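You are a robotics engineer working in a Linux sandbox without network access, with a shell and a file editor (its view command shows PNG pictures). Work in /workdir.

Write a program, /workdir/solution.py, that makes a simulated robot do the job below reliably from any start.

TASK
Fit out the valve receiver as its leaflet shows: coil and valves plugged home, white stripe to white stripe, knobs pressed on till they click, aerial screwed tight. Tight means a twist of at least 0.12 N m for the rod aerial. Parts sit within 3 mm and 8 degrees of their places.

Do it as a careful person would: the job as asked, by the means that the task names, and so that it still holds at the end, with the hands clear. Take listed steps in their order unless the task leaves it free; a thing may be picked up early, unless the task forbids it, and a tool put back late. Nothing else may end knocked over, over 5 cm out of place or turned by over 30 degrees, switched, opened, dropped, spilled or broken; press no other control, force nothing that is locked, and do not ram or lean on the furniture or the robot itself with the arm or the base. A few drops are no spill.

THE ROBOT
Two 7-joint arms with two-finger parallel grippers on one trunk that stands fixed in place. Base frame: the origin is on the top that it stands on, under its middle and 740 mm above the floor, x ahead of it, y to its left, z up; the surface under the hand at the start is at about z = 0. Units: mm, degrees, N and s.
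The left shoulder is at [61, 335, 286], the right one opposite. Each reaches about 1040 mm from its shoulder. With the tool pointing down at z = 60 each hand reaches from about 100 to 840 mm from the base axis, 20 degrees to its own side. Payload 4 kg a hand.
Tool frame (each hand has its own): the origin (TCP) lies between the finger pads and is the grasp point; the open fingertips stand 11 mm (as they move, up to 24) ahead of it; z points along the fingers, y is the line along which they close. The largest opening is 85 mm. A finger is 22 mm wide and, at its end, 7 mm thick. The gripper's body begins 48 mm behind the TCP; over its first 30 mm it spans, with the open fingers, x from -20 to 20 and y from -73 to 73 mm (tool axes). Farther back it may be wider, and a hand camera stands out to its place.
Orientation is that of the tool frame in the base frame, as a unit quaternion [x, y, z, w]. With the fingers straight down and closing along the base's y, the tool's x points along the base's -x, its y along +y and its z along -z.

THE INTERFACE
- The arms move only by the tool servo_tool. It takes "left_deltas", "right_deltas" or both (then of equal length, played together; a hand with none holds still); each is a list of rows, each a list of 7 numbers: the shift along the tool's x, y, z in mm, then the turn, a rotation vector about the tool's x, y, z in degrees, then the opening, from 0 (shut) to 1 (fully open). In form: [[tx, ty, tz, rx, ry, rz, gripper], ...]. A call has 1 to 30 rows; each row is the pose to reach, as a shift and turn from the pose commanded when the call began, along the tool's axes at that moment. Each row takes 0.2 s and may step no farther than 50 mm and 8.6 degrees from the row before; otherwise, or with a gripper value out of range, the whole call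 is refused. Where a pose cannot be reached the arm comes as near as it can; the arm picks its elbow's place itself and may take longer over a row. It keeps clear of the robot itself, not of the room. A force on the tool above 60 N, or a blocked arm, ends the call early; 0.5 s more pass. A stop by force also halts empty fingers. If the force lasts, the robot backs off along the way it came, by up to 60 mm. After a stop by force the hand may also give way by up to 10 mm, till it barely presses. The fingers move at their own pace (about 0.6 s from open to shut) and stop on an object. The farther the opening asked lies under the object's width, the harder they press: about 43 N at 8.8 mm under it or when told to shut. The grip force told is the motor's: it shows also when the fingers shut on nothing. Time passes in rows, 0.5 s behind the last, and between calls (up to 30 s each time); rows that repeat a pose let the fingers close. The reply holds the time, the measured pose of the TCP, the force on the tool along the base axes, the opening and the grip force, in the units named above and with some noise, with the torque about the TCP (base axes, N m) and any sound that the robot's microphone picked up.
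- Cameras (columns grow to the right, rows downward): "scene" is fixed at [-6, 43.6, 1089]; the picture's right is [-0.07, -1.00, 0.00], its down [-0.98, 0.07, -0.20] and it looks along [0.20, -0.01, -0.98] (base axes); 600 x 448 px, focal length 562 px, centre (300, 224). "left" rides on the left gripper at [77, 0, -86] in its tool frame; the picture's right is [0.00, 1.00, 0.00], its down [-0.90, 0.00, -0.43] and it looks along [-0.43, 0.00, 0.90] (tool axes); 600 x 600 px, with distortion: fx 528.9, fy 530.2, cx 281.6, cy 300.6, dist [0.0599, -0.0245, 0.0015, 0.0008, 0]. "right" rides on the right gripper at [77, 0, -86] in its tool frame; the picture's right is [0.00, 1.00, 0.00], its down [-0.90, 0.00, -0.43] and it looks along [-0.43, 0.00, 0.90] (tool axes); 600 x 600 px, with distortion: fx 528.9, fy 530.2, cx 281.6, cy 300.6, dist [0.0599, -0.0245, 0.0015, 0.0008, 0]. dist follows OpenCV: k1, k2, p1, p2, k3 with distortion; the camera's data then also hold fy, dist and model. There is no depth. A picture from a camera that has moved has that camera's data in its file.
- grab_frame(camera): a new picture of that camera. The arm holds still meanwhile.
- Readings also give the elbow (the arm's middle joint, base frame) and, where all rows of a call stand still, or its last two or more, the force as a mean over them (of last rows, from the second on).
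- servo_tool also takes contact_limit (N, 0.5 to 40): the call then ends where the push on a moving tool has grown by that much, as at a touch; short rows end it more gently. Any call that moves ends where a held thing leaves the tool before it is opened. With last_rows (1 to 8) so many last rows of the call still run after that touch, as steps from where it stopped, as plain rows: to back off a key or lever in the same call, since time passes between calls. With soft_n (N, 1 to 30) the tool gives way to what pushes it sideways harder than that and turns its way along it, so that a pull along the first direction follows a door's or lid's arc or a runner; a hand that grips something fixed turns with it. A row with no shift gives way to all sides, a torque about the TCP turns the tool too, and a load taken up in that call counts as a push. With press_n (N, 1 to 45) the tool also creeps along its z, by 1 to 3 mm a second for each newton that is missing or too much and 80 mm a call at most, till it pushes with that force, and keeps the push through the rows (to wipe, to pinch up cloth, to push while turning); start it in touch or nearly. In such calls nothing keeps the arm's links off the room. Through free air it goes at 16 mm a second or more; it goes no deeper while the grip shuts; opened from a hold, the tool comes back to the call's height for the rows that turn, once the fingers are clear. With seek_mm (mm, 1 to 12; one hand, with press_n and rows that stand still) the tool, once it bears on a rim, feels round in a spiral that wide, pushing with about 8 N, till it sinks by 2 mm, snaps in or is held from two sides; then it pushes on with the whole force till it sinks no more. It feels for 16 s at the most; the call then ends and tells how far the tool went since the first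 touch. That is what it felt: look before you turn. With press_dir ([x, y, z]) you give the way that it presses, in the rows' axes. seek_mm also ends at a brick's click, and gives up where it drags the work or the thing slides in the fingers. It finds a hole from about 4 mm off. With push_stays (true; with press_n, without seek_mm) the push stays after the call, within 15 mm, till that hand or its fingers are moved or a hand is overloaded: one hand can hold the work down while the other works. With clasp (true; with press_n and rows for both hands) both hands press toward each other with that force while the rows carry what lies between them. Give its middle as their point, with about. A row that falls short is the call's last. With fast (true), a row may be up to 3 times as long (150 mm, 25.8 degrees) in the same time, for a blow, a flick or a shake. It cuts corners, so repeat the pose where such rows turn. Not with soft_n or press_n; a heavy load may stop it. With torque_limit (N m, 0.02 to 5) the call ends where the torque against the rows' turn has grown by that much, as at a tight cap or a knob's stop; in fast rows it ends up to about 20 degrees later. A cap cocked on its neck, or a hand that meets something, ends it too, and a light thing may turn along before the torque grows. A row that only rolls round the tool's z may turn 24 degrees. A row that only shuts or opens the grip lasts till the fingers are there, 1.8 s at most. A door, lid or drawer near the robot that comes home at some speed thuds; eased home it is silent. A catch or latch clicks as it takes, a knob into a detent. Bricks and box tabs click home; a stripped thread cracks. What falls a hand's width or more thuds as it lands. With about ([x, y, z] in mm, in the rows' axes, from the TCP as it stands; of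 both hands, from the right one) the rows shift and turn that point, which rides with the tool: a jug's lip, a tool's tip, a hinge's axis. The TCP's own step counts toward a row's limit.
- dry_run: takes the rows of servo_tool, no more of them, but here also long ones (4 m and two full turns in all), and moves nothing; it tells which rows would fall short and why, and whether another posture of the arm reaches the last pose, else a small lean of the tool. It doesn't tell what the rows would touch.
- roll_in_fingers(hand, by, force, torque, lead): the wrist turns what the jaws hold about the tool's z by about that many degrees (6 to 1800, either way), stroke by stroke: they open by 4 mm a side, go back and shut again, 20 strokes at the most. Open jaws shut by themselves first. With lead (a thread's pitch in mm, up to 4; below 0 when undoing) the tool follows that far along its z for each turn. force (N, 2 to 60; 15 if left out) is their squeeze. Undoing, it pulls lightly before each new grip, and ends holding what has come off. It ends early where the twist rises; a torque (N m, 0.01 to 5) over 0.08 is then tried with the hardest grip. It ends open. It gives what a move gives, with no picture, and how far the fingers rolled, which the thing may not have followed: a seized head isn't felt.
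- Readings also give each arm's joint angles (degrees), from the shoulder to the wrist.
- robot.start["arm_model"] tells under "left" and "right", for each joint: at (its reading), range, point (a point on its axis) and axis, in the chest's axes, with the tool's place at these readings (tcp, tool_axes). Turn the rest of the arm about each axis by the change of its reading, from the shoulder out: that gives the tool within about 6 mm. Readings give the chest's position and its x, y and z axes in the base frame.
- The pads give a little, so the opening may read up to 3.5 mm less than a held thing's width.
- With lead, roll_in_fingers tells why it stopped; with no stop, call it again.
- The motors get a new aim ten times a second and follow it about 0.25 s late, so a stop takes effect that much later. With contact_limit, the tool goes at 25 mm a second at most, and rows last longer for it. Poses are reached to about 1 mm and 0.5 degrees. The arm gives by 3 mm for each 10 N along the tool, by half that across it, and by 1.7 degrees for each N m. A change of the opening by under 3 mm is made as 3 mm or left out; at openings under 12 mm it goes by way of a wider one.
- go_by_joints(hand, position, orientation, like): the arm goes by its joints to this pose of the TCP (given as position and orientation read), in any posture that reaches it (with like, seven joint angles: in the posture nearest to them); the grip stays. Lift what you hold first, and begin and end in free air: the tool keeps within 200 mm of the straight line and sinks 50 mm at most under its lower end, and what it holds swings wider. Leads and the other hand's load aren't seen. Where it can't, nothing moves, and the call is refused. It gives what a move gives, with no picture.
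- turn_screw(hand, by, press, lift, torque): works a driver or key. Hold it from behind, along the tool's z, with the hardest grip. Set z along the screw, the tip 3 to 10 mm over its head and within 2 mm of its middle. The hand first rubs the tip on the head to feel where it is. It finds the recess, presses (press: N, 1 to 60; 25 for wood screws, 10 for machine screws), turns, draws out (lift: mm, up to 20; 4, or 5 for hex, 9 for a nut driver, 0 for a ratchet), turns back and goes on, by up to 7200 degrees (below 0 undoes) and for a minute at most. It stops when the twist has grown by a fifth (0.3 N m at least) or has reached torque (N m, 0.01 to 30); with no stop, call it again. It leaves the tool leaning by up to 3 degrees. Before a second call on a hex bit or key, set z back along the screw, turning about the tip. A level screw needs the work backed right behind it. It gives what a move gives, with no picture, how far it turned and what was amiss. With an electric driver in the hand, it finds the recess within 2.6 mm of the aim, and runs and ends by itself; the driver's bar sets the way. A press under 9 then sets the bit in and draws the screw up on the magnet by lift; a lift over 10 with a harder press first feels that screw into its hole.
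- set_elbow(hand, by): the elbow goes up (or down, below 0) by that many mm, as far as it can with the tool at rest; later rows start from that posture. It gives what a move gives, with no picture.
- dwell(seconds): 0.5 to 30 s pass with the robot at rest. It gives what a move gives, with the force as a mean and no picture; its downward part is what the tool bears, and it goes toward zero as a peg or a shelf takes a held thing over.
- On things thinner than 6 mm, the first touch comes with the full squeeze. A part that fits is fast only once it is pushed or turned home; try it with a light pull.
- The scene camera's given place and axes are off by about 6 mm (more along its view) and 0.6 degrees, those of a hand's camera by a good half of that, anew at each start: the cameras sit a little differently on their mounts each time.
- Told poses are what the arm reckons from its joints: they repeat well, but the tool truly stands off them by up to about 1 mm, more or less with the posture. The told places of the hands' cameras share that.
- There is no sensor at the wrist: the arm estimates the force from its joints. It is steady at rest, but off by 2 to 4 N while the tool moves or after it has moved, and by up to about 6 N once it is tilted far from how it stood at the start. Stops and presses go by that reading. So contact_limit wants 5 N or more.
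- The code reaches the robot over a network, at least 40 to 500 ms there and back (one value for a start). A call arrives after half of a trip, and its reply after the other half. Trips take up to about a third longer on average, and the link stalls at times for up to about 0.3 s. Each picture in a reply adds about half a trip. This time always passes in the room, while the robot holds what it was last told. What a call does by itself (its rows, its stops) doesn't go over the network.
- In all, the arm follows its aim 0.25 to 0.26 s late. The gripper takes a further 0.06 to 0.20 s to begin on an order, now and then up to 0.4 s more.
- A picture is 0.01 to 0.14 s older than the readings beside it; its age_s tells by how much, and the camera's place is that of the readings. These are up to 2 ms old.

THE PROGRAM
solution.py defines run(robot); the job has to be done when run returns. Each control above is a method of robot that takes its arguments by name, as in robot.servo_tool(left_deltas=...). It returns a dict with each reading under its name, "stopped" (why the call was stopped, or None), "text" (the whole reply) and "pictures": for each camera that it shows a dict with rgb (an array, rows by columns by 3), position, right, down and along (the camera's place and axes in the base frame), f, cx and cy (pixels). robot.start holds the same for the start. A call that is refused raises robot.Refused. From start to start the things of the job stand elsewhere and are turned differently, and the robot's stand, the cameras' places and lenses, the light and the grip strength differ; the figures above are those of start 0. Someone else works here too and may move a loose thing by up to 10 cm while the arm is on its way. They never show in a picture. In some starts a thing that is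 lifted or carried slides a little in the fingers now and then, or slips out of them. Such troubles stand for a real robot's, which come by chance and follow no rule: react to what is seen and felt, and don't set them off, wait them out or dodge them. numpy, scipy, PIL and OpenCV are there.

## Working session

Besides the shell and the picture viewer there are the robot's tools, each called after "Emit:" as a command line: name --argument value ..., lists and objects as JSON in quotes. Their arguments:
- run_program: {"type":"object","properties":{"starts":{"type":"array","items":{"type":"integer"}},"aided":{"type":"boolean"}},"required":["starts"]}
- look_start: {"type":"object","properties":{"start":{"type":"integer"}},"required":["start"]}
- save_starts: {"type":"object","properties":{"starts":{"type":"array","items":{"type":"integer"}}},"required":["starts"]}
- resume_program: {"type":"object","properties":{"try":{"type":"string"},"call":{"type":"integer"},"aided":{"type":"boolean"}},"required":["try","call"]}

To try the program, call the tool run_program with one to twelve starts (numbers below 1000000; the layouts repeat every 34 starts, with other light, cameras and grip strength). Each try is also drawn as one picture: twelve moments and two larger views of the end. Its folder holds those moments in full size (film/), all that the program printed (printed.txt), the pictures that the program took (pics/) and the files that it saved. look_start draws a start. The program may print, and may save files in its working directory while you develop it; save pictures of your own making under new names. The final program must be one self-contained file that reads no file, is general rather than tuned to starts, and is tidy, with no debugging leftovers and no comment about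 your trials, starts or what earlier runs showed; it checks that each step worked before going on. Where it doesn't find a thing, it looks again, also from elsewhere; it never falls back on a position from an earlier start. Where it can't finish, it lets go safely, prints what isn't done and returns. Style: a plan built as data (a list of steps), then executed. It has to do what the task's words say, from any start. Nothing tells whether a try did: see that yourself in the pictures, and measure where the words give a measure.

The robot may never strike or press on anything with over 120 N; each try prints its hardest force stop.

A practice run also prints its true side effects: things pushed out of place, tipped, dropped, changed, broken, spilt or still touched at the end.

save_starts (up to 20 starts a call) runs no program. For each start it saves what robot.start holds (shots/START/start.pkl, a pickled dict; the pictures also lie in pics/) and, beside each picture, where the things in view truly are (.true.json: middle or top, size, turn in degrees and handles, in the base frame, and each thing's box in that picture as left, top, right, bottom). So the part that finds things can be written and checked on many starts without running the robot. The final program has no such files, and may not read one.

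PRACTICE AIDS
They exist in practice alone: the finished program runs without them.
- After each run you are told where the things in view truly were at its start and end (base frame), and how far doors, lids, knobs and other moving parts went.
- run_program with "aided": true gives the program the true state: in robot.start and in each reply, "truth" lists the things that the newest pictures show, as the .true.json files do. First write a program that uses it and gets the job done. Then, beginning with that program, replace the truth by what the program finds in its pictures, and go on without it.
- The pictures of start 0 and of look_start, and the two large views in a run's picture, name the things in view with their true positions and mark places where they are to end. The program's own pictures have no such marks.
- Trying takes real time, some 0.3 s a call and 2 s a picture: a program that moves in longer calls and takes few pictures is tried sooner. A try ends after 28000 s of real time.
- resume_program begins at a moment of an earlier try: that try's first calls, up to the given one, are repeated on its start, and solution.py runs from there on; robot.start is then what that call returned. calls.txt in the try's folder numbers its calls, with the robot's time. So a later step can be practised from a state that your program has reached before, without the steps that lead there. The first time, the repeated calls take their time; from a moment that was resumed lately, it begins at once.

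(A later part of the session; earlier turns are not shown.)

View /workdir/tmp/a.png

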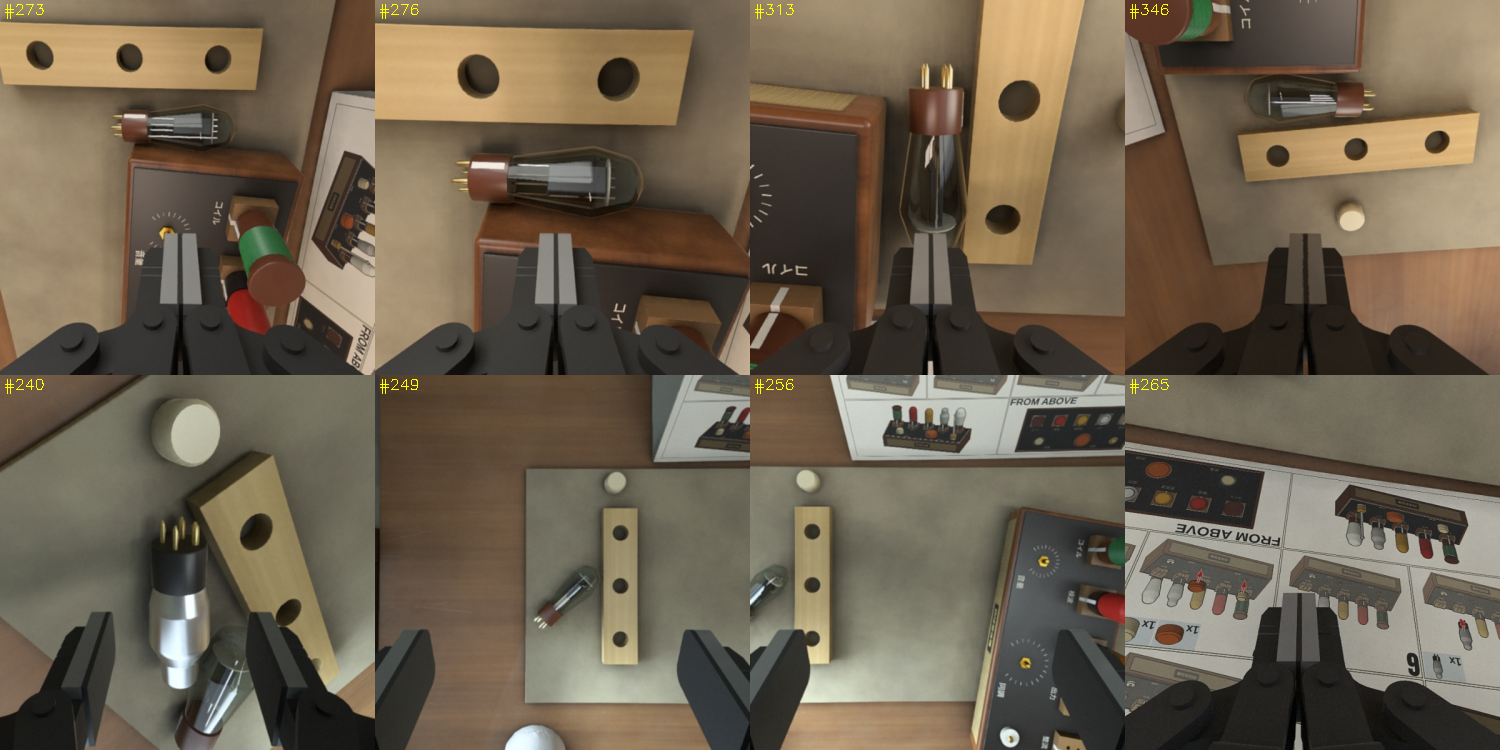

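```bash
cd /workdir && wc -l dev/s*.py && cat dev/s1_core.py dev/s2_shapes.py dev/s3_things.py
```

```text
    89 dev/s1_core.py
   178 dev/s2_shapes.py
   213 dev/s3_things.py
   238 dev/s4_vision.py
   149 dev/s5_scene.py
   278 dev/s6_hand.py
   197 dev/s7_grasp.py
   511 dev/s8_job.py
    13 dev/show.py
  1853 dev/sol.py
  1933 dev/soldev.py
  5652 total
import collections
import contextlib
import copy
import dataclasses
import functools
import itertools
import math
from dataclasses import dataclass

import cv2
import numpy as np
from scipy.spatial.transform import Rotation


# ---------------------------------------------------------------------------------------------
# Poses (4 x 4 matrices, mm and degrees)
# ---------------------------------------------------------------------------------------------

UP = np.array([0.0, 0.0, 1.0])


def unit(v):
    v = np.asarray(v, float)
    return v / np.maximum(np.linalg.norm(v, axis=-1, keepdims=True), 1e-9)


def pose(place=(0, 0, 0), rotation=np.eye(3)):
    result = np.eye(4)
    result[:3, :3], result[:3, 3] = rotation, place
    return result


def frame(place, z, x):
    """The pose at a place with the given z axis, its x axis as near to x as can be."""
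    z = unit(z)
    x = unit(np.asarray(x, float) - z * np.dot(x, z))
    return pose(place, np.column_stack([x, np.cross(z, x), z]))


def shift(x=0.0, y=0.0, z=0.0):
    return pose((x, y, z))


def turn(x=0.0, y=0.0, z=0.0):
    return pose(rotation=cv2.Rodrigues(np.radians([float(x), float(y), float(z)]))[0])


def nudge(six):
    return shift(*six[:3]) @ turn(*six[3:6])


def inverse(t):
    return pose(-t[:3, :3].T @ t[:3, 3], t[:3, :3].T)


def apply(t, points):
    return np.asarray(points, float) @ t[:3, :3].T + t[:3, 3]


def rotation_vector(t):
    return np.degrees(cv2.Rodrigues(np.ascontiguousarray(t[:3, :3]))[0].ravel())


def apart(a, b):
    """Distance and angle between two poses."""
    step = inverse(a) @ b
    return np.linalg.norm(step[:3, 3]), np.linalg.norm(rotation_vector(step))


def angle_between(a, b):
    return math.degrees(math.acos(np.clip(np.dot(unit(a), unit(b)), -1, 1)))


def heading(degrees):
    return np.array([math.cos(math.radians(degrees)), math.sin(math.radians(degrees)), 0.0])


def wrap(degrees):
    return (degrees + 180.0) % 360.0 - 180.0


def pointing_down(place, yaw=0.0):
    return frame(place, -UP, heading(yaw))


def between(a, b, share):
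    """The pose at a share of the straight way from a to b."""
    step = inverse(a) @ b
    return a @ nudge(share * np.r_[step[:3, 3], rotation_vector(step)])


# ---------------------------------------------------------------------------------------------
# Solids: what may be touched, and what hides other things from a camera
# ---------------------------------------------------------------------------------------------

SIGNS = np.array(list(itertools.product((-1.0, 1.0), repeat=3)))


class Solid:
    """A box with rounded edges; a rod is such a box with no thickness of its own."""

    def __init__(self, place, half, radius=0.0):
        self.pose, self.half, self.radius = place, np.asarray(half, float), radius

    def moved(self, t):
        return Solid(t @ self.pose, self.half, self.radius)

    def distance(self, points):
        beyond = np.abs((points - self.pose[:3, 3]) @ self.pose[:3, :3]) - self.half
        return np.linalg.norm(np.maximum(beyond, 0), axis=-1) + np.minimum(beyond.max(-1), 0) - self.radius

    def hides(self, points):
        """Which of the points lie behind the box, seen from the origin."""
        eye, ways = inverse(self.pose)[:3, 3], points @ self.pose[:3, :3] + 1e-9
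        enter, leave = ((side * np.sign(ways) * (self.half + self.radius) - eye) / ways for side in (-1, 1))
        return np.maximum(enter.max(-1), 0) < np.minimum(leave.min(-1), 1)

    def grid(self, gap):
        """Points on the faces of the box, before its edges are rounded."""
        steps = [np.linspace(-h, h, math.ceil(2 * h / gap) + 1) for h in self.half]
        points = np.array(list(itertools.product(*steps)))
        return apply(self.pose, points[(np.abs(points) >= self.half - 1e-6).any(1)])


def box(low, high, radius=0.0):
    low, high = np.asarray(low, float), np.asarray(high, float)
    return Solid(pose((low + high) / 2), np.maximum(np.abs(high - low) / 2 - radius, 0), radius)


def rod(a, b, radius, wide=0.0):
    """A rod from a to b; with wide, a slab that reaches so much farther along x."""
    a, b = np.asarray(a, float), np.asarray(b, float)
    across = (1, 0, 0) if abs(unit(b - a)[0]) < 0.9 else (0, 1, 0)
    return Solid(frame((a + b) / 2, b - a, across), (wide, 0, np.linalg.norm(b - a) / 2), radius)


def moved(solids, t):
    return [solid.moved(t) for solid in solids]


def balls(solids):
    """Rows of x, y, z and radius that stand in for the solids when these move."""
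    grids = [solid.grid(max(solid.radius, 7.0)) for solid in solids]
    return np.vstack([np.c_[grid, np.full(len(grid), solid.radius)] for grid, solid in zip(grids, solids)])


def placed(rows, poses):
    """The balls at one pose, or at each of a stack of poses."""
    poses = np.asarray(poses)
    points = rows[:, :3] @ np.swapaxes(poses[..., :3, :3], -1, -2) + poses[..., None, :3, 3]
    return np.concatenate([points, np.broadcast_to(rows[:, 3:], (*points.shape[:-1], 1))], -1)


def clearance(rows, solids, enough=60.0):
    """The least gap between a set of balls (or each of a stack of sets) and the solids."""
    points = rows[..., :3].reshape(-1, 3)
    low, high = points.min(0), points.max(0)
    reach = np.linalg.norm(high - low) / 2 + rows[..., 3].max() + enough
    gap = np.full(rows.shape[:-2], enough)
    for solid in solids:
        if solid.distance((low + high) / 2) < reach:
            gap = np.minimum(gap, (solid.distance(rows[..., :3]) - rows[..., 3]).min(-1))
    return gap


# ---------------------------------------------------------------------------------------------
# The robot's shape and kinematics
# ---------------------------------------------------------------------------------------------

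FULL_OPENING = 85.0
WRIST = 310.0
CAMERA = frame((77, 0, -86), (-0.43, 0, 0.903), (0, 1, 0))
MAST = [rod((0, 0, 0), (0, 0, 30), 50), box((-115, -28, 78), (75, 28, 104), 4), rod((0, 0, 100), (-260, 0, 1000), 17)]


def fingertip(opening):
    """How far the fingertips stand ahead of the TCP."""
    return math.sqrt(57.0 ** 2 - (opening / 2 - 6.3) ** 2) - 33.0


def finger_solids(opening):
    tip, gap, solids = fingertip(opening), opening / 2, []
    for side in (-1, 1):
        knee = (0, side * (gap + 25), tip - 53)
        solids += [box((-11, side * gap, tip - 38), (11, side * (gap + 7.5), tip), 1),
                   box((-8, side * (gap + 7), tip - 38), (8, side * (gap + 13), tip - 7), 3),
                   rod((0, side * (gap + 7), tip - 38), knee, 7, wide=6),
                   rod(knee, (0, side * (56 + gap / 5), -77), 8, wide=6)]
    return solids


PALM = [box((-20, -42, -90), (20, 42, -48), 16), rod((0, 0, -122), (0, 0, -150), 41),
        box((-21, -21, -26), (21, 21, 2), 12).moved(CAMERA), box((-55, -25, -124), (-20, 25, -84), 14),
        box((30, -48, -172), (82, 48, -136), 16)]


@functools.lru_cache(maxsize=None)
def hand_balls(opening):
    return balls(finger_solids(opening) + PALM)


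class Arm:
    """Forward and inverse kinematics of one arm, from the model that the robot tells."""

    def __init__(self, model, chest):
        self.at, self.limits = np.array(model["at"]), np.array(model["range"])
        self.points, self.axes = np.array(model["point"]) + chest, unit(model["axis"])
        self.tool = frame(np.array(model["tcp"]) + chest, model["tool_axes"][2], model["tool_axes"][0])
        self.shoulder = np.r_[self.points[0, :2], self.points[1, 2]]

    def forward(self, joints):
        """The tool's pose, and a point on each joint's axis with that axis."""
        rotation, offset, points, axes = np.eye(3), np.zeros(3), [], []
        for point, axis, angle in zip(self.points, self.axes, np.radians(joints - self.at)):
            points.append(rotation @ point + offset)
            axes.append(rotation @ axis)
            rotation = rotation @ cv2.Rodrigues(axis * angle)[0]
            offset = points[-1] - rotation @ point
        return pose(offset, rotation) @ self.tool, np.array(points), np.array(axes)

    def follow(self, goal, joints):
        """The joint angles for the goal that lie next to the given ones, the elbow's swivel kept."""
        joints, free = np.array(joints, float), [0, 1, 3, 4, 5, 6]
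        for _ in range(30):
            tool, points, axes = self.forward(joints)
            error = np.r_[(goal - tool)[:3, 3] / 300, np.radians(rotation_vector(goal @ inverse(tool)))]
            if np.abs(error).max() < 2e-4:
                return joints
            jacobian = np.hstack([np.cross(axes, tool[:3, 3] - points) / 300, axes]).T[:, free]
            step = jacobian.T @ np.linalg.solve(jacobian @ jacobian.T + 1e-4 * np.eye(6), error)
            joints[free] += np.degrees(step * min(1.0, 0.5 / np.abs(step).max()))
        return None

    def allows(self, joints, spare=2.0):
        return joints is not None and bool(((joints > self.limits[:, 0] + spare)
                                            & (joints < self.limits[:, 1] - spare)).all())

    def outward(self, place):
        """The heading from the shoulder to a place."""
        return math.degrees(math.atan2(place[1] - self.shoulder[1], place[0] - self.shoulder[0]))

    def reaches(self, goals):
        """Whether the wrist would be neither too near to the shoulder nor too far from it."""
        span = np.linalg.norm(goals[..., :3, 3] - WRIST * goals[..., :3, 2] - self.shoulder, axis=-1)
        return (span > 255) & (span < 710)

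    def posture(self, goal, swivel=0.0):
        """Joint angles for the goal with the elbow up, or None."""
        if not self.reaches(goal):
            return None
        joints = np.array([self.outward(apply(goal, (0, 0, -WRIST))) * self.axes[0, 2], 15, swivel, 105, 0, 55, 0])
        joints[6] = rotation_vector(inverse(self.forward(joints)[0]) @ goal)[2] * np.sign(self.axes[6] @ self.tool[:3, 2])
        joints = self.follow(goal, joints)
        if joints is None:
            return None
        if abs(wrap(joints[4])) > 110:
            joints[4:] = joints[4] + 180, -joints[5], joints[6] + 180
        return wrap(joints) if self.allows(wrap(joints)) else None

    def base(self):
        """The column and the shoulder, with the berth that the robot's own guard gives them."""
        return [rod(self.shoulder * (1, 1, 0), self.shoulder, 60), rod(self.shoulder - UP, self.shoulder + UP, 72)]

    def links(self, joints, berth=0.0):
        tool, points, _ = self.forward(joints)
        return [rod(self.shoulder, points[3], 50 + berth), rod(points[3], points[5], 46 + berth),
                rod(points[5], apply(tool, (0, 0, -150)), 40 + berth)]


# ---------------------------------------------------------------------------------------------
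# The things of the job
# ---------------------------------------------------------------------------------------------

# Middle and spread of log(red / green), log(green / blue) and log(brightness / surroundings).
COLOURS = {
    "green": ((-0.62, 0.38, -0.4), (0.28, 0.28, 0.8)),
    "red": ((0.90, 0.10, 0.0), (0.30, 0.18, 0.9)),
    "gold": ((0.28, 1.05, -0.1), (0.14, 0.33, 0.9)),
    "orange": ((0.60, 0.66, 0.0), (0.17, 0.27, 0.7)),
    "cream": ((0.07, 0.19, 0.6), (0.09, 0.11, 0.30)),
    "silver": ((0.03, 0.07, 0.3), (0.10, 0.11, 0.50)),
    "glass": ((0.01, 0.11, -0.4), (0.11, 0.14, 0.45)),
    "black": ((0.03, 0.03, -0.9), (0.13, 0.15, 0.45)),
    "brown": ((0.40, 0.21, -0.42), (0.17, 0.13, 0.45)),
    "panel": ((0.04, 0.00, -0.3), (0.11, 0.11, 0.45)),
    "tan": ((0.30, 0.33, 0.6), (0.11, 0.14, 0.50)),
    "wood": ((0.17, 0.35, 0.4), (0.09, 0.11, 0.35)),
    "beige": ((0.09, 0.18, 0.0), (0.09, 0.12, 0.50)),
    "paper": ((0.03, 0.04, 0.5), (0.09, 0.10, 0.45)),
}


def rectangle(x, y, half_x, half_y):
    return np.array([x, y]) + np.array([(-1, -1), (1, -1), (1, 1), (-1, 1)]) * (half_x, half_y)


def circle(x, y, radius, corners=24):
    return np.array([x, y]) + radius * np.array([heading(360 * k / corners)[:2] for k in range(corners)])


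def dotted(a, b, gap):
    """Points along a straight edge, and the edge's direction at each."""
    a, b = np.asarray(a, float), np.asarray(b, float)
    count = max(1, round(np.linalg.norm(b - a) / gap))
    return a + (np.arange(count)[:, None] + 0.5) / count * (b - a), np.tile(unit(b - a), (count, 1))


def joined(pieces):
    return tuple(np.vstack(column) for column in zip(*pieces))


class Drawing:
    """A thing known by level outlines (corners, height, gap between samples) and by its colours from above."""

    middle, bands = 0.0, ()

    def __init__(self, outlines, patches):
        self.patches = patches
        self.lines = joined(dotted((*a, z), (*b, z), gap) for corners, z, gap in outlines
                            for a, b in zip(corners, np.roll(corners, -1, 0)))

    def edges(self, eye):
        return self.lines


# The board's frame lies on the table under its middle, x away from the robot.
BOARD_TOP, RACK_TOP = 9.0, 25.0
RACKS = [rectangle(0, y, 110, 24) for y in (-245, 245)]
RACK_HOLES = [(75, 245), (0, 245), (-75, 245), (75, -245), (-5, -245)]
AERIAL_PEG = (-80, -245)
BOARD = Drawing(
    [(rectangle(0, 0, 170, 380), BOARD_TOP, 6)] + [(rack, RACK_TOP, 3) for rack in RACKS]
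    + [(circle(*hole, 11, 16), RACK_TOP, 3) for hole in RACK_HOLES],
    [("wood", 1.0, RACKS, []),
     ("beige", 1.0, [rectangle(0, 0, 170, 380)], [rectangle(0, 0, 140, 350)]),
     ("beige", -1.0, [rectangle(0, 0, 200, 410)], [rectangle(0, 0, 170, 380)])])
TABLE = [box((-300, -1500, -100), (1200, 1500, 0))]
BOARD_SOLIDS = [box((-170, -380, 0), (170, 380, BOARD_TOP))] + [
    box((*rack[0], 0), (*rack[2], RACK_TOP)) for rack in RACKS]
WALLS = [box((-900, 580, -100), (900, 900, 1500)), box((385, -1500, -100), (700, 900, 1500))]

# The leaflet's frame lies on the table in the middle of its lower edge; it leans back along x.
LEAFLET_PATCHES = [("paper", 1.0, [rectangle(5, 0, 5, 210)], []),
                   ("paper", -1.0, [rectangle(-8, 0, 5, 210)], []),
                   ("paper", -0.5, [rectangle(5, side * 232, 5, 16) for side in (-1, 1)], [])]
LEAFLET_SOLIDS = [box((0, -214, 0), (8, 214, 335)).moved(shift(-2) @ turn(y=35))]

# The cabinet's frame lies level with the tops of the sockets, x along their row and y to the back.
CABINET_TOP, PANEL = 88.0, -14.5
SOCKETS = [(x, 33.0) for x in (-124.0, -62.0, 0.0, 62.0, 124.0)]
PINS = [(-6, -6, 2.0), (6, -6, 2.0), (-6, 6, 1.55), (6, 6, 1.55)]
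SHAFTS, STUD = [(-100.0, -37.0), (30.0, -37.0)], (124.0, -41.0)
CABINET = Drawing(
    [(rectangle(*socket, 18, 18), 0, 2) for socket in SOCKETS]
    + [(rectangle(x, y - 14, 2, 4), 0, 1) for x, y in SOCKETS]
    + [(circle(x + dx, y + dy, r + 0.2, 12), 0, 1) for x, y in SOCKETS for dx, dy, r in PINS]
    + [(rectangle(radius, 0, 2, 0.5) @ turn(z=angle)[:2, :2].T + shaft, PANEL, 3)
       for shaft, radius in zip(SHAFTS, (18.5, 27.5)) for angle in range(-45, 226, 15)]
    + [(circle(*STUD, 11), -9, 1.5), (rectangle(0, -1, 158.6, 69), -16, 4)],
    [("panel", 1.0, [rectangle(0, 0, 156, 66)], [rectangle(*socket, 22, 22) for socket in SOCKETS]),
     ("panel", -1.0, [rectangle(0, 0, 190, 100)], [rectangle(0, 0, 164, 74)]),
     ("panel", -0.5, [rectangle(*socket, 16, 16) for socket in SOCKETS] + [circle(*STUD, 10)], []),
     ("tan", 0.5, [rectangle(*socket, 16, 16) for socket in SOCKETS], [])])
CABINET_SOLIDS = ([box((-166, -77, -90), (166, 76, PANEL), 1)]
                  + [box((x - 18, y - 18, PANEL), (x + 18, y + 18, 0)) for x, y in SOCKETS]
                  + [rod((*post, PANEL), (*post, -3), 4) for post in SHAFTS + [STUD]])


@dataclass(frozen=True, eq=False)
class Part:
    """A part to be fitted: a solid of revolution about z, its foot at 0 and its white stripe towards -y."""

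    name: str
    kind: str
    profile: tuple  # height, radius and whether the corner there shows as a line
    bands: tuple  # from, to and colour
    seat: tuple  # where its foot ends up, in the cabinet's frame
    crown: float  # how far down the fingertips reach when it is held from above
    waist: float  # the height at which it is held from the side and leaves its crown free
    keyed: bool = False

    @property
    def length(self):
        return self.profile[-1][0]

    @property
    def middle(self):
        return self.length / 2

    def radius(self, heights):
        heights_known, radii, _ = np.array(self.profile, float).T
        return np.interp(heights, heights_known + 1e-6 * np.arange(len(radii)), radii, left=0, right=0)

    def width(self, low, high):
        return 2 * self.radius(np.linspace(low, high, 40)).max()

    def solids(self):
        cuts = np.linspace(0, self.length, math.ceil(self.length / 26) + 1)
        solids = [box((-9, -9, -12), (9, 9, 4), 4)] if self.kind == "valve" else []
        for low, high in zip(cuts, cuts[1:]):
            radius = self.width(low + 0.1, high - 0.1) / 2
            solids.append(box((-radius, -radius, low - 2 * (low > 0)), (radius, radius, high), min(radius, 10)))
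        return solids

    def balls(self):
        """Points on the part's surface."""
        heights = np.linspace(0.01, self.length - 0.01, 12)
        rings = [np.c_[circle(0, 0, self.radius(z), 12), np.full(12, z), np.zeros(12)] for z in heights]
        return np.vstack(rings + ([[(x, y, -10, r) for x, y, r in PINS]] if self.kind == "valve" else []))

    def patches(self, upright):
        """Its colours from above, as it stands on its foot or lies along x."""
        def shape(low, high, grown):
            if upright:
                return circle(0, 0, self.width(low, high) / 2 + grown)
            heights = np.linspace(low + 0.1, high - 0.1, 16)
            side = np.c_[np.linspace(low - grown, high + grown, 16) - self.middle, self.radius(heights) + grown]
            return np.vstack([side, side[::-1] * (1, -1)])

        bands = self.bands[-1:] if upright else self.bands[:2]
        return ([(colour, 1 / len(bands), [shape(low, high, -2)], []) for low, high, colour in bands]
                + [(bands[0][2], -0.5, [shape(*bands[0][:2], 12)], [shape(*bands[0][:2], 4)]),
                   ("edge", 1.0, [shape(0, self.length, 0)], [])])

    def edges(self, eye):
        """Points and directions of the outline and the creases that show from the eye."""
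        heights, radii, creased = np.array(self.profile, float).T
        far, towards = math.hypot(*eye[:2]), math.degrees(math.atan2(eye[1], eye[0]))
        outwards, upwards = (unit(np.c_[np.diff(heights), np.diff(radii)]) * (1, -1)).T
        pieces = []
        for k, (z, r) in enumerate(zip(heights[:-1], radii[:-1])):
            grazing = (r - upwards[k] * (eye[2] - z) / outwards[k]) / far if outwards[k] > 0.2 else 2
            if abs(grazing) < 1:
                for side in (-1, 1):
                    out = heading(towards + side * math.degrees(math.acos(grazing)))
                    pieces.append(dotted(r * out + z * UP, radii[k + 1] * out + heights[k + 1] * UP, 2))
            if k and r > 0:
                out = np.c_[circle(0, 0, 1, round(3 * r)), np.zeros(round(3 * r))]
                below, above = (outwards[j] * (out @ eye - r) + upwards[j] * (eye[2] - z) > 0 for j in (k - 1, k))
                out = out[below | above if creased[k] else below != above]
                pieces.append((r * out + z * UP, np.cross(UP, out)))
        if self.keyed:
            for (x, y, r), side in itertools.product(PINS, (-1, 1)):
                at = (x, y, 0) + side * r * unit(np.cross(UP, eye - (x, y, 0)))
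                pieces.append(dotted(at - 8 * UP, at - UP, 1.5))
            if -eye[1] > 0.45 * far + 15:
                pieces += [dotted((x, -15, 4), (x, -15, 21), 1) for x in (-2, 2)]
        points, directions = joined(pieces)
        rays = points[:, None] + unit(eye - points)[:, None] * np.geomspace(1.5, 70, 12)[:, None]
        free = (np.hypot(rays[..., 0], rays[..., 1]) >= self.radius(rays[..., 2]) - 0.25).all(1)
        return points[free], directions[free]


def valve(name, socket, body, bands, crown):
    foot = ((0, 0, 0), (0, 13.8, 1), (0.8, 14.5, 0), (23.5, 14.5, 1))
    return Part(name, "valve", foot + body, bands, (*SOCKETS[socket], 0), crown, 11)


def knob(name, shaft, radius, top, colour):
    profile = ((0, 0, 0), (0, radius, 0), (16, radius, 1), (20, top, 1), (20, 0, 0))
    return Part(name, "knob", profile, ((0, 20, colour),), (*SHAFTS[shaft], -12), 6, 10)


TUBE = ((27, 15, 0), (70, 15, 0), (80, 10, 0), (84, 0, 0))
COIL = valve("green coil", 0, ((23.5, 15.2, 0), (28, 15.2, 1), (28.1, 16, 0), (61.4, 16, 0), (61.5, 15.2, 1),
                               (69, 15.2, 0), (69, 18, 1), (73, 18, 1), (73, 0, 0)),
             ((0, 28, "brown"), (28, 61.5, "green"), (61.5, 73, "brown")), 27)
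RED = valve("red valve", 1, TUBE, ((0, 24, "black"), (24, 80, "red")), 36)
GOLD = valve("gold valve", 2, TUBE, ((0, 24, "black"), (24, 80, "gold")), 36)
SILVER = valve("silver valve", 3, ((38, 17.5, 0), (54, 18, 0), (64, 15.5, 0), (74, 11, 0), (88, 11, 0), (92, 8, 0),
                                   (94, 0, 0)), ((0, 24, "black"), (24, 90, "silver")), 41)
CLEAR = valve("clear valve", 4, ((72, 21, 0), (94, 15, 0), (102, 0, 0)), ((0, 24, "brown"), (24, 96, "glass")), 58)
CREAM_KNOB = knob("cream knob", 0, 14, 12, "cream")
ORANGE_KNOB = knob("orange knob", 1, 23, 19, "orange")
AERIAL = Part("rod aerial", "aerial",
              ((0, 0, 0), (0, 11.7, 0), (16, 11.7, 1), (22, 2.7, 1), (116, 2.7, 0), (119, 4.9, 0), (122, 4.9, 0),
               (125, 1.5, 0), (125, 0, 0)), ((0, 21, "gold"),), (*STUD, -9), 76, 45)
PARTS = [COIL, RED, GOLD, SILVER, CLEAR, CREAM_KNOB, ORANGE_KNOB, AERIAL]
```

```bash
cd /workdir && cat dev/s4_vision.py dev/s5_scene.py
```

```text
# ---------------------------------------------------------------------------------------------
# Vision
# ---------------------------------------------------------------------------------------------

ALL_ROUND = unit([way for way in itertools.product((-1, 0, 1), repeat=3) if any(way)])


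class View:
    """A picture with its camera's pose, and with the depth of whatever is known to block the sight."""

    def __init__(self, camera, picture, mount):
        self.camera, self.rgb = camera, picture["rgb"].astype(np.float32)
        self.pose = frame(picture["position"], picture["along"], picture["right"]) @ mount
        self.focal = np.array([picture["f"], picture.get("fy", picture["f"])])
        self.centre = np.array([picture["cx"], picture["cy"]])
        self.distortion = picture.get("dist", np.zeros(5))
        self.blocked, self.walls = np.full(self.rgb.shape[:2], np.inf, np.float32), []
        self.tones = self.tones_of(self.rgb)

    @staticmethod
    def tones_of(rgb):
        red, green, blue = np.log(cv2.GaussianBlur(rgb, (0, 0), 0.8) + 8).transpose(2, 0, 1)
        light = (red + green + blue) / 3
        small = cv2.resize(light, None, fx=0.125, fy=0.125, interpolation=cv2.INTER_AREA)
        around = cv2.medianBlur((small * 45).astype(np.uint8), 23).astype(np.float32) / 45
        return np.dstack([red - green, green - blue, light - cv2.resize(around, light.shape[::-1])])

    def at(self, place):
        view = copy.copy(self)
        view.pose = place
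        return view

    def behind(self, solids, walls=()):
        """The same view, with small solids and large walls hiding what lies behind them."""
        view = copy.copy(self)
        view.blocked, view.walls = self.blocked.copy(), self.walls + moved(walls, inverse(self.pose))
        for solid in moved(solids, inverse(self.pose)):
            points = (solid.grid(80.0)[:, None] + (solid.radius + 1) * ALL_ROUND).reshape(-1, 3)
            points = points[points[:, 2] > 15]
            if len(points) > 2:
                hull = cv2.convexHull(self.pixels(points).astype(np.int32))
                covered = cv2.fillConvexPoly(np.zeros(view.blocked.shape, np.uint8), hull, 1) > 0
                view.blocked[covered] = np.minimum(view.blocked[covered], points[:, 2].min())
        return view

    def pixels(self, local):
        k1, k2, p1, p2, k3 = self.distortion
        flat = local[..., :2] / np.maximum(local[..., 2:], 1.0)
        x, y = np.clip(flat[..., 0], -1, 1), np.clip(flat[..., 1], -1, 1)
        r2 = x * x + y * y
        bend = np.stack([2 * p1 * x * y + p2 * (r2 + 2 * x * x), 2 * p2 * x * y + p1 * (r2 + 2 * y * y)], -1)
        return (flat * (1 + r2 * (k1 + r2 * (k2 + r2 * k3)))[..., None] + bend) * self.focal + self.centre

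    def sees(self, points):
        """The pixels of the points, and which of them are in sight."""
        local = apply(inverse(self.pose), points)
        pixels = self.pixels(local)
        inner = np.clip(pixels, 3, np.array(self.rgb.shape[1::-1]) - 4)
        column, row = np.moveaxis(inner.astype(int), -1, 0)
        seen = (inner == pixels).all(-1) & (local[..., 2] > 15) & (local[..., 2] < self.blocked[row, column])
        for wall in self.walls:
            seen &= ~wall.hides(local)
        return pixels, seen


def sample(image, pixels):
    grid = pixels.reshape(len(pixels), -1, 2).astype(np.float32)
    values = cv2.remap(image, grid, None, cv2.INTER_LINEAR, borderMode=cv2.BORDER_REPLICATE)
    return values.reshape(*pixels.shape[:-1], 3)


def resemblance(tones, colour):
    middle, spread = np.array(COLOURS[colour], np.float32)
    return np.exp(-0.5 * (((tones - middle) / spread) ** 2).sum(-1))


def edge_field(layers):
    """The squared slope of a picture as complex numbers, which tell an edge's direction but not its sense."""
    down, right = np.gradient(np.atleast_3d(layers), axis=(0, 1))
    return ((down + 1j * right) ** 2).sum(-1)


def search(patches, views, height, yaws, cell, count):
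    """The level poses at which a pattern of patches best matches the views, laid flat at a height."""
    y, x = np.meshgrid(np.arange(-760, 680, cell), np.arange(-40, 700, cell))
    maps, looks = dict.fromkeys((colour for colour, *_ in patches), 0), 0
    for view in views:
        pixels, seen = view.sees(np.dstack([x, y, np.full(x.shape, height)]))
        tones, looks = sample(view.tones, pixels), looks + seen
        for colour in maps:
            if colour == "edge":
                edges = edge_field(tones)
                maps[colour] = maps[colour] + seen * edges / (np.abs(edges) + 0.004)
            else:
                maps[colour] = maps[colour] + seen * resemblance(tones, colour)
    maps = {colour: (values / np.maximum(looks, 1)).astype(np.complex64) for colour, values in maps.items()}
    half = math.ceil(max(np.linalg.norm(np.vstack(inner), axis=1).max() for _, _, inner, _ in patches) / cell) + 2
    best, best_yaw = np.full(x.shape, -9, np.float32), np.zeros(x.shape)
    for yaw in yaws:
        kernels = dict.fromkeys(maps, 0)
        for colour, weight, inner, without in patches:
            mask = np.zeros((2 * half + 1,) * 2, np.uint8)
            for corners, value in [(corners, 255) for corners in inner] + [(corners, 0) for corners in without]:
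                cells = (corners @ turn(z=yaw)[:2, :2].T / cell + half)[:, ::-1]
                cv2.fillPoly(mask, [np.round(cells * 16).astype(np.int32)], value, cv2.LINE_AA, 4)
            kernel = edge_field(cv2.GaussianBlur(mask / 255, (0, 0), 0.7)) if colour == "edge" else mask / 255
            kernels[colour] = kernels[colour] + weight * kernel / np.abs(kernel).sum()
        score = sum(cv2.filter2D(side(maps[colour]), -1, side(kernel), borderType=cv2.BORDER_CONSTANT)
                    for colour, kernel in kernels.items() for side in (np.real, np.imag) if side(kernel).any())
        best_yaw[score > best], best = yaw, np.maximum(score, best)
    found = []
    while len(found) < count and best.max() > 0.15:
        peak = np.unravel_index(best.argmax(), best.shape)
        found.append(shift(x[peak], y[peak], height) @ turn(z=best_yaw[peak]))
        best[np.hypot(x - x[peak], y - y[peak]) < 16] = -9
    return found


def edges_near(view, pixels, normals, reach):
    """Along each normal: where the picture has edges, and how clear they are."""
    steps = np.arange(-reach - 2.0, reach + 3)
    beside = np.array([-1.5, 0, 1.5])[:, None] * (normals[:, ::-1] * (1, -1))[:, None, None]
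    line = sample(view.rgb, pixels[:, None, None] + steps[:, None, None] * normals[:, None, None] + beside).mean(2)
    slope = np.linalg.norm(line[:, 2:] - line[:, :-2], axis=2)
    before, here, after = slope[:, :-2], slope[:, 1:-1], slope[:, 2:]
    peak = (here >= before) & (here > after)
    places = steps[2:-2] + peak * 0.5 * (before - after) / np.minimum(before - 2 * here + after, -1e-6)
    contrast = (here / (line[:, 2:-2].mean(2) + 40)) ** 2
    return places, peak * contrast / (contrast + 0.12 ** 2)


@dataclass
class Fit:
    pose: np.ndarray
    support: float  # the share of the outline in sight that lies on edges of the pictures
    views: list  # the views, their cameras corrected
    mounts: dict  # the correction of each camera


def best_of(fits):
    return max(fits, key=lambda found: found.support, default=Fit(None, 0.0, [], {}))


def fit(shape, start, views, slack, loose=(0.0, 0.0), blurs=(3.0, 1.5, 0.7, 0.35)):
    """Move a shape till its outline lies on the edges in the views.

    slack tells how far it may shift and turn about its own axes, loose how far the cameras may.
    """
    cameras = sorted({view.camera for view in views}) if loose[0] else []
    spread = np.r_[slack, np.tile(np.repeat(loose, 3), len(cameras))] + 1e-4
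    change, hits = np.zeros(len(spread)), np.zeros(1)

    def shape_pose(x):
        return start @ shift(z=shape.middle) @ nudge(x) @ shift(z=-shape.middle)

    def mount(camera, x):
        return nudge(x[6 + 6 * cameras.index(camera):]) if cameras else np.eye(4)

    def pixels_of(view, points, x):
        return view.pixels(apply(inverse(view.pose @ mount(view.camera, x)) @ shape_pose(x), points))

    for blur in blurs:
        groups = []
        for view in views:
            local = view.at(inverse(shape_pose(change)) @ view.pose @ mount(view.camera, change))
            points, directions = shape.edges(local.pose[:3, 3])
            pixels, seen = local.sees(points)
            if seen.sum() < 12:
                continue
            points, pixels = points[seen], pixels[seen]
            normals = unit(pixels_of(view, points + 0.2 * directions[seen], change) - pixels)[:, ::-1] * (1, -1)
            width = max(0.9, blur * view.focal[0] / np.median(np.linalg.norm(points - local.pose[:3, 3], axis=1)))
            slopes = np.column_stack([((pixels_of(view, points, change + 0.05 * step) - pixels) * normals).sum(1)
                                      for step in np.eye(len(change))]) / 0.05
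            groups.append((slopes, width, *edges_near(view, pixels, normals, int(2.5 * width) + 1)))
        if not groups:
            return Fit(start, 0.0, views, {})
        origin = change.copy()
        for _ in range(15):
            matrix, pull, hits = np.diag(spread ** -2), -change / spread ** 2, []
            for slopes, width, places, clarity in groups:
                offsets = places - (slopes @ (change - origin))[:, None]
                weights = clarity * np.exp(-0.5 * (offsets / width) ** 2)
                trust = 1 / (weights.sum(1) + 0.3) / (2 * width) ** 2
                matrix += slopes.T @ (slopes * (trust * weights.sum(1))[:, None])
                pull += slopes.T @ (trust * (weights * offsets).sum(1))
                hits.append(weights.max(1))
            change = change + np.linalg.solve(matrix, pull)
        hits = np.concatenate(hits)
    return Fit(shape_pose(change), hits.sum() / (len(hits) + 15),
               [view.at(view.pose @ mount(view.camera, change)) for view in views],
               {camera: mount(camera, change) for camera in cameras})


def colour_match(part, place, views):
    """How well a part at this pose shows its colours, from 0 to 1."""
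    scores, weights = [], []
    for low, high, colour in part.bands:
        rings = [np.c_[circle(0, 0, 0.6 * part.radius(z)), np.full(24, z)] for z in np.linspace(low + 3, high - 3, 8)]
        points, values = np.vstack(rings), []
        for view in views:
            local = view.at(inverse(place) @ view.pose)
            pixels, seen = local.sees(points)
            if high == part.bands[-1][1] or abs(unit(local.pose[:3, 3])[2]) < 0.7:
                values += list(resemblance(sample(view.tones, pixels), colour)[seen])
        if len(values) > 40:
            scores.append(np.log(np.mean(values) + 1e-6))
            weights.append(min(high - low, 24))
    return math.exp(np.average(scores, weights=weights)) if scores else 0.0


def stripe_azimuth(place, views):
    """Where the white stripe stands on a valve's foot, in degrees about its axis, or None.

    The views show the valve spun about its axis, so gloss and shade are what they have in common.
    """
    ring, steps = circle(0, 0, 14.9, 360), np.arange(360)
    points = np.dstack([np.tile(ring[:, None], (1, 8, 1)), np.tile(np.linspace(5, 19, 8), (360, 1))])
    lights, sights = [], []
    for view in views:
        local = view.at(inverse(place) @ view.pose)
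        pixels, seen = local.sees(points)
        towards = round(math.degrees(math.atan2(local.pose[1, 3], local.pose[0, 3])))
        facing = np.clip((unit(local.pose[:2, 3] - ring) * unit(ring)).sum(1) - 0.35, 0, None) * seen.mean(1)
        lights.append(np.roll(np.log(np.median(sample(view.rgb, pixels).min(2), 1) + 15), -towards))
        sights.append((towards, facing))
    total, weights = np.zeros(360), np.full(360, 0.05)
    for light, (towards, facing) in zip(lights - np.median(lights, 0), sights):
        on, beside = ([light[(steps - towards + way * off) % 360] for way in (-1, 1)] for off in (4, 12))
        total, weights = total + facing * (np.min(on, 0) - np.max(beside, 0)), weights + facing
    score = total / weights
    best = int(score.argmax())
    off = wrap(steps - best)
    if score[best] < max(0.15, 1.5 * score[np.abs(off) > 20].max()):
        return None
    return best + off[(np.abs(off) < 8) & (score > score[best] / 2)].mean()


# ---------------------------------------------------------------------------------------------
# What is known about the table
# ---------------------------------------------------------------------------------------------

PART_SEEN, OUTLINE_SEEN = 0.26, 0.5


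class Trouble(Exception):
    """Something did not go as planned."""


class Refusal(Trouble):
    """The robot would not make a move."""


def upright(place):
    return place[2, 2] > 0.8


def parallax(place, views):
    """The widest angle between the lines of sight on a place."""
    rays = [view.pose[:3, 3] - place for view in views if view.sees(place[None])[1][0]]
    return max((angle_between(a, b) for a, b in itertools.combinations(rays, 2)), default=0.0)


def judge(part, guess, views, level=False):
    """How convincingly the views show a part near the guess, and its pose there; level keeps height and tilt."""
    free = 0.02 if level else 1.0
    slack = (4, 4, 4 * free, 2 * free, 2 * free, 0) if upright(guess) else (5 * free, 4, 4, 8, 6 * free, 0)
    found = fit(part, guess, views, slack, blurs=(3, 1.5, 0.8))
    return found.support * colour_match(part, found.pose, views) ** 0.5, found.pose


class Scene:
    """The poses of the things, as they were last seen."""

    def __init__(self):
        self.board = self.leaflet = self.cabinet = None
        self.loose, self.seated = {}, []

    def seat(self, part):
        return self.cabinet @ shift(*part.seat)

    def part_solids(self, without=None):
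        places = {**self.loose, **{part: self.seat(part) for part in self.seated}}
        return [solid for part in places if part is not without for solid in moved(part.solids, places[part])]

    def obstacles(self, without=None):
        """What stands on the table and the board."""
        return (moved(BOARD_SOLIDS[1:] + WALLS, self.board) + moved(LEAFLET_SOLIDS, self.leaflet)
                + moved(CABINET_SOLIDS, self.cabinet) + self.part_solids(without))

    def solids(self):
        if self.cabinet is None:
            return moved(TABLE, shift(z=190))
        return TABLE + moved(BOARD_SOLIDS[:1], self.board) + self.obstacles()

    def find_board(self, views):
        best = best_of(fit(BOARD, guess @ shift(z=-20), views, (8, 8, 0, 0, 0, 2), (2, 0.3), (5, 3, 1.5, 0.7))
                       for guess in search(BOARD.patches, views, 20, range(-12, 13, 2), 4, 2))
        leaflets = search(LEAFLET_PATCHES, views, 4, range(-8, 9), 3, 1)
        if best.support < OUTLINE_SEEN or not leaflets:
            return False
        self.board, self.leaflet = best.pose, shift(z=-4) @ leaflets[0]
        return True

    def fit_cabinet(self, guess, views, slack, loose, blurs):
        seated = [solid for part in self.seated for solid in moved(part.solids, guess @ shift(*part.seat))]
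        return fit(CABINET, guess, [view.behind(seated) for view in views], slack, loose, blurs)

    def find_cabinet(self, views):
        best = best_of(self.fit_cabinet(guess @ shift(x, 0, CABINET_TOP - 80) @ turn(z=flip), views,
                                        (6, 6, 2, 1, 1, 3), (2, 0.3), (4, 2, 1, 0.5))
                       for guess in search(CABINET.patches, views, 80, range(0, 360, 4), 4, 1)
                       for flip in (0, 180) for x in (-12, 0, 12))
        if best.support >= OUTLINE_SEEN:
            self.cabinet = best.pose
        return best.support >= OUTLINE_SEEN

    def confirm_cabinet(self, views):
        found = self.fit_cabinet(self.cabinet, views, (3, 3, 0.7, 0.3, 0.3, 1), (0, 0), (3, 1.5, 0.7, 0.35))
        if found.support >= OUTLINE_SEEN:
            self.cabinet = found.pose
        return found.support >= OUTLINE_SEEN

    def camera_offset(self, views):
        """How far a camera that was turned over the cabinet is off its place, from where each view alone puts that."""
        guesses = [self.cabinet @ shift(x, y) for x, y in itertools.product((0, -7, 7), repeat=2)]
        places = np.array([best_of(self.fit_cabinet(guess, [view], (6, 6, 1, 0.5, 0.5, 2), (0, 0), (4, 2, 1))
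                                   for guess in guesses).pose[:3, 3] for view in views])
        rows = np.vstack([np.c_[np.eye(3), -view.pose[:3, :3]] for view in views])
        middle, offset = np.split(np.linalg.lstsq(rows, (places - places.mean(0)).ravel(), rcond=0.01)[0], 2)
        self.cabinet = pose(places.mean(0) + middle, self.cabinet[:3, :3])
        return pose(offset)

    def clear_of_others(self, part, views):
        walls = moved(CABINET_SOLIDS[:1], self.cabinet) + moved(LEAFLET_SOLIDS, self.leaflet)
        return [view.behind(MAST[:2] + self.part_solids(part), walls) for view in views]

    def guesses(self, part, views, floor):
        """Poses in which the part may rest on a surface at this height."""
        lying = search(part.patches(False), views, floor + part.width(0, part.length) / 2, range(0, 360, 10), 2.5, 4)
        band, foot = 0.9 * part.bands[-1][1], floor + (0 if part.kind == "knob" else 14)
        standing = search(part.patches(True), views, foot + band, [0], 2.5, 3)
        return ([guess @ turn(y=90) @ shift(z=-part.middle) for guess in lying]
                + [guess @ shift(z=-band) for guess in standing])

    def find(self, part, views, floors=(BOARD_TOP,)):
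        """Search the views for a loose part."""
        views = self.clear_of_others(part, views)
        guesses = [guess for floor in floors for guess in self.guesses(part, views, floor)]
        if part.kind != "knob":
            guesses += [self.board @ shift(*hole, RACK_TOP) for hole in RACK_HOLES + [AERIAL_PEG]]
        if max(floors) > BOARD_TOP:
            guesses.append(self.seat(part) @ shift(z=5))
        score, place = max((judge(part, guess, views) for guess in guesses), key=lambda found: found[0],
                           default=(0, None))
        if score >= PART_SEEN:
            self.loose[part] = judge(part, place, views)[1]
        return score >= PART_SEEN

    def confirm(self, part, views):
        """Whether the part still shows where it was; its pose is brought up to date."""
        views = self.clear_of_others(part, views)
        score, place = judge(part, self.loose[part], views)
        if score >= PART_SEEN:
            no_depth = parallax(apply(place, part.middle * UP), views) < 8
            self.loose[part] = judge(part, self.loose[part], views, level=True)[1] if no_depth else place
        return score >= PART_SEEN

    def in_sight(self, part, view):
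        """The share of a loose part that the view should show."""
        return self.clear_of_others(part, [view])[0].sees(apply(self.loose[part], part.balls[:, :3]))[1].mean()

    def gone_from(self, part, view):
        """Whether the view looks at the part's place and shows nothing like it."""
        return (self.in_sight(part, view) > 0.6
                and judge(part, self.loose[part], self.clear_of_others(part, [view]))[0] < PART_SEEN / 2)

    def refresh(self, views):
        """Follow up the loose parts that are in full sight, and the cabinet."""
        outline = apply(self.cabinet, CABINET.lines[0])
        if max(view.sees(outline)[1].mean() for view in views) > 0.3 and not self.confirm_cabinet(views):
            self.find_cabinet(views)
        for part in list(self.loose):
            if max(self.in_sight(part, view) for view in views) > 0.8 and not self.confirm(part, views):
                self.find(part, views)
```

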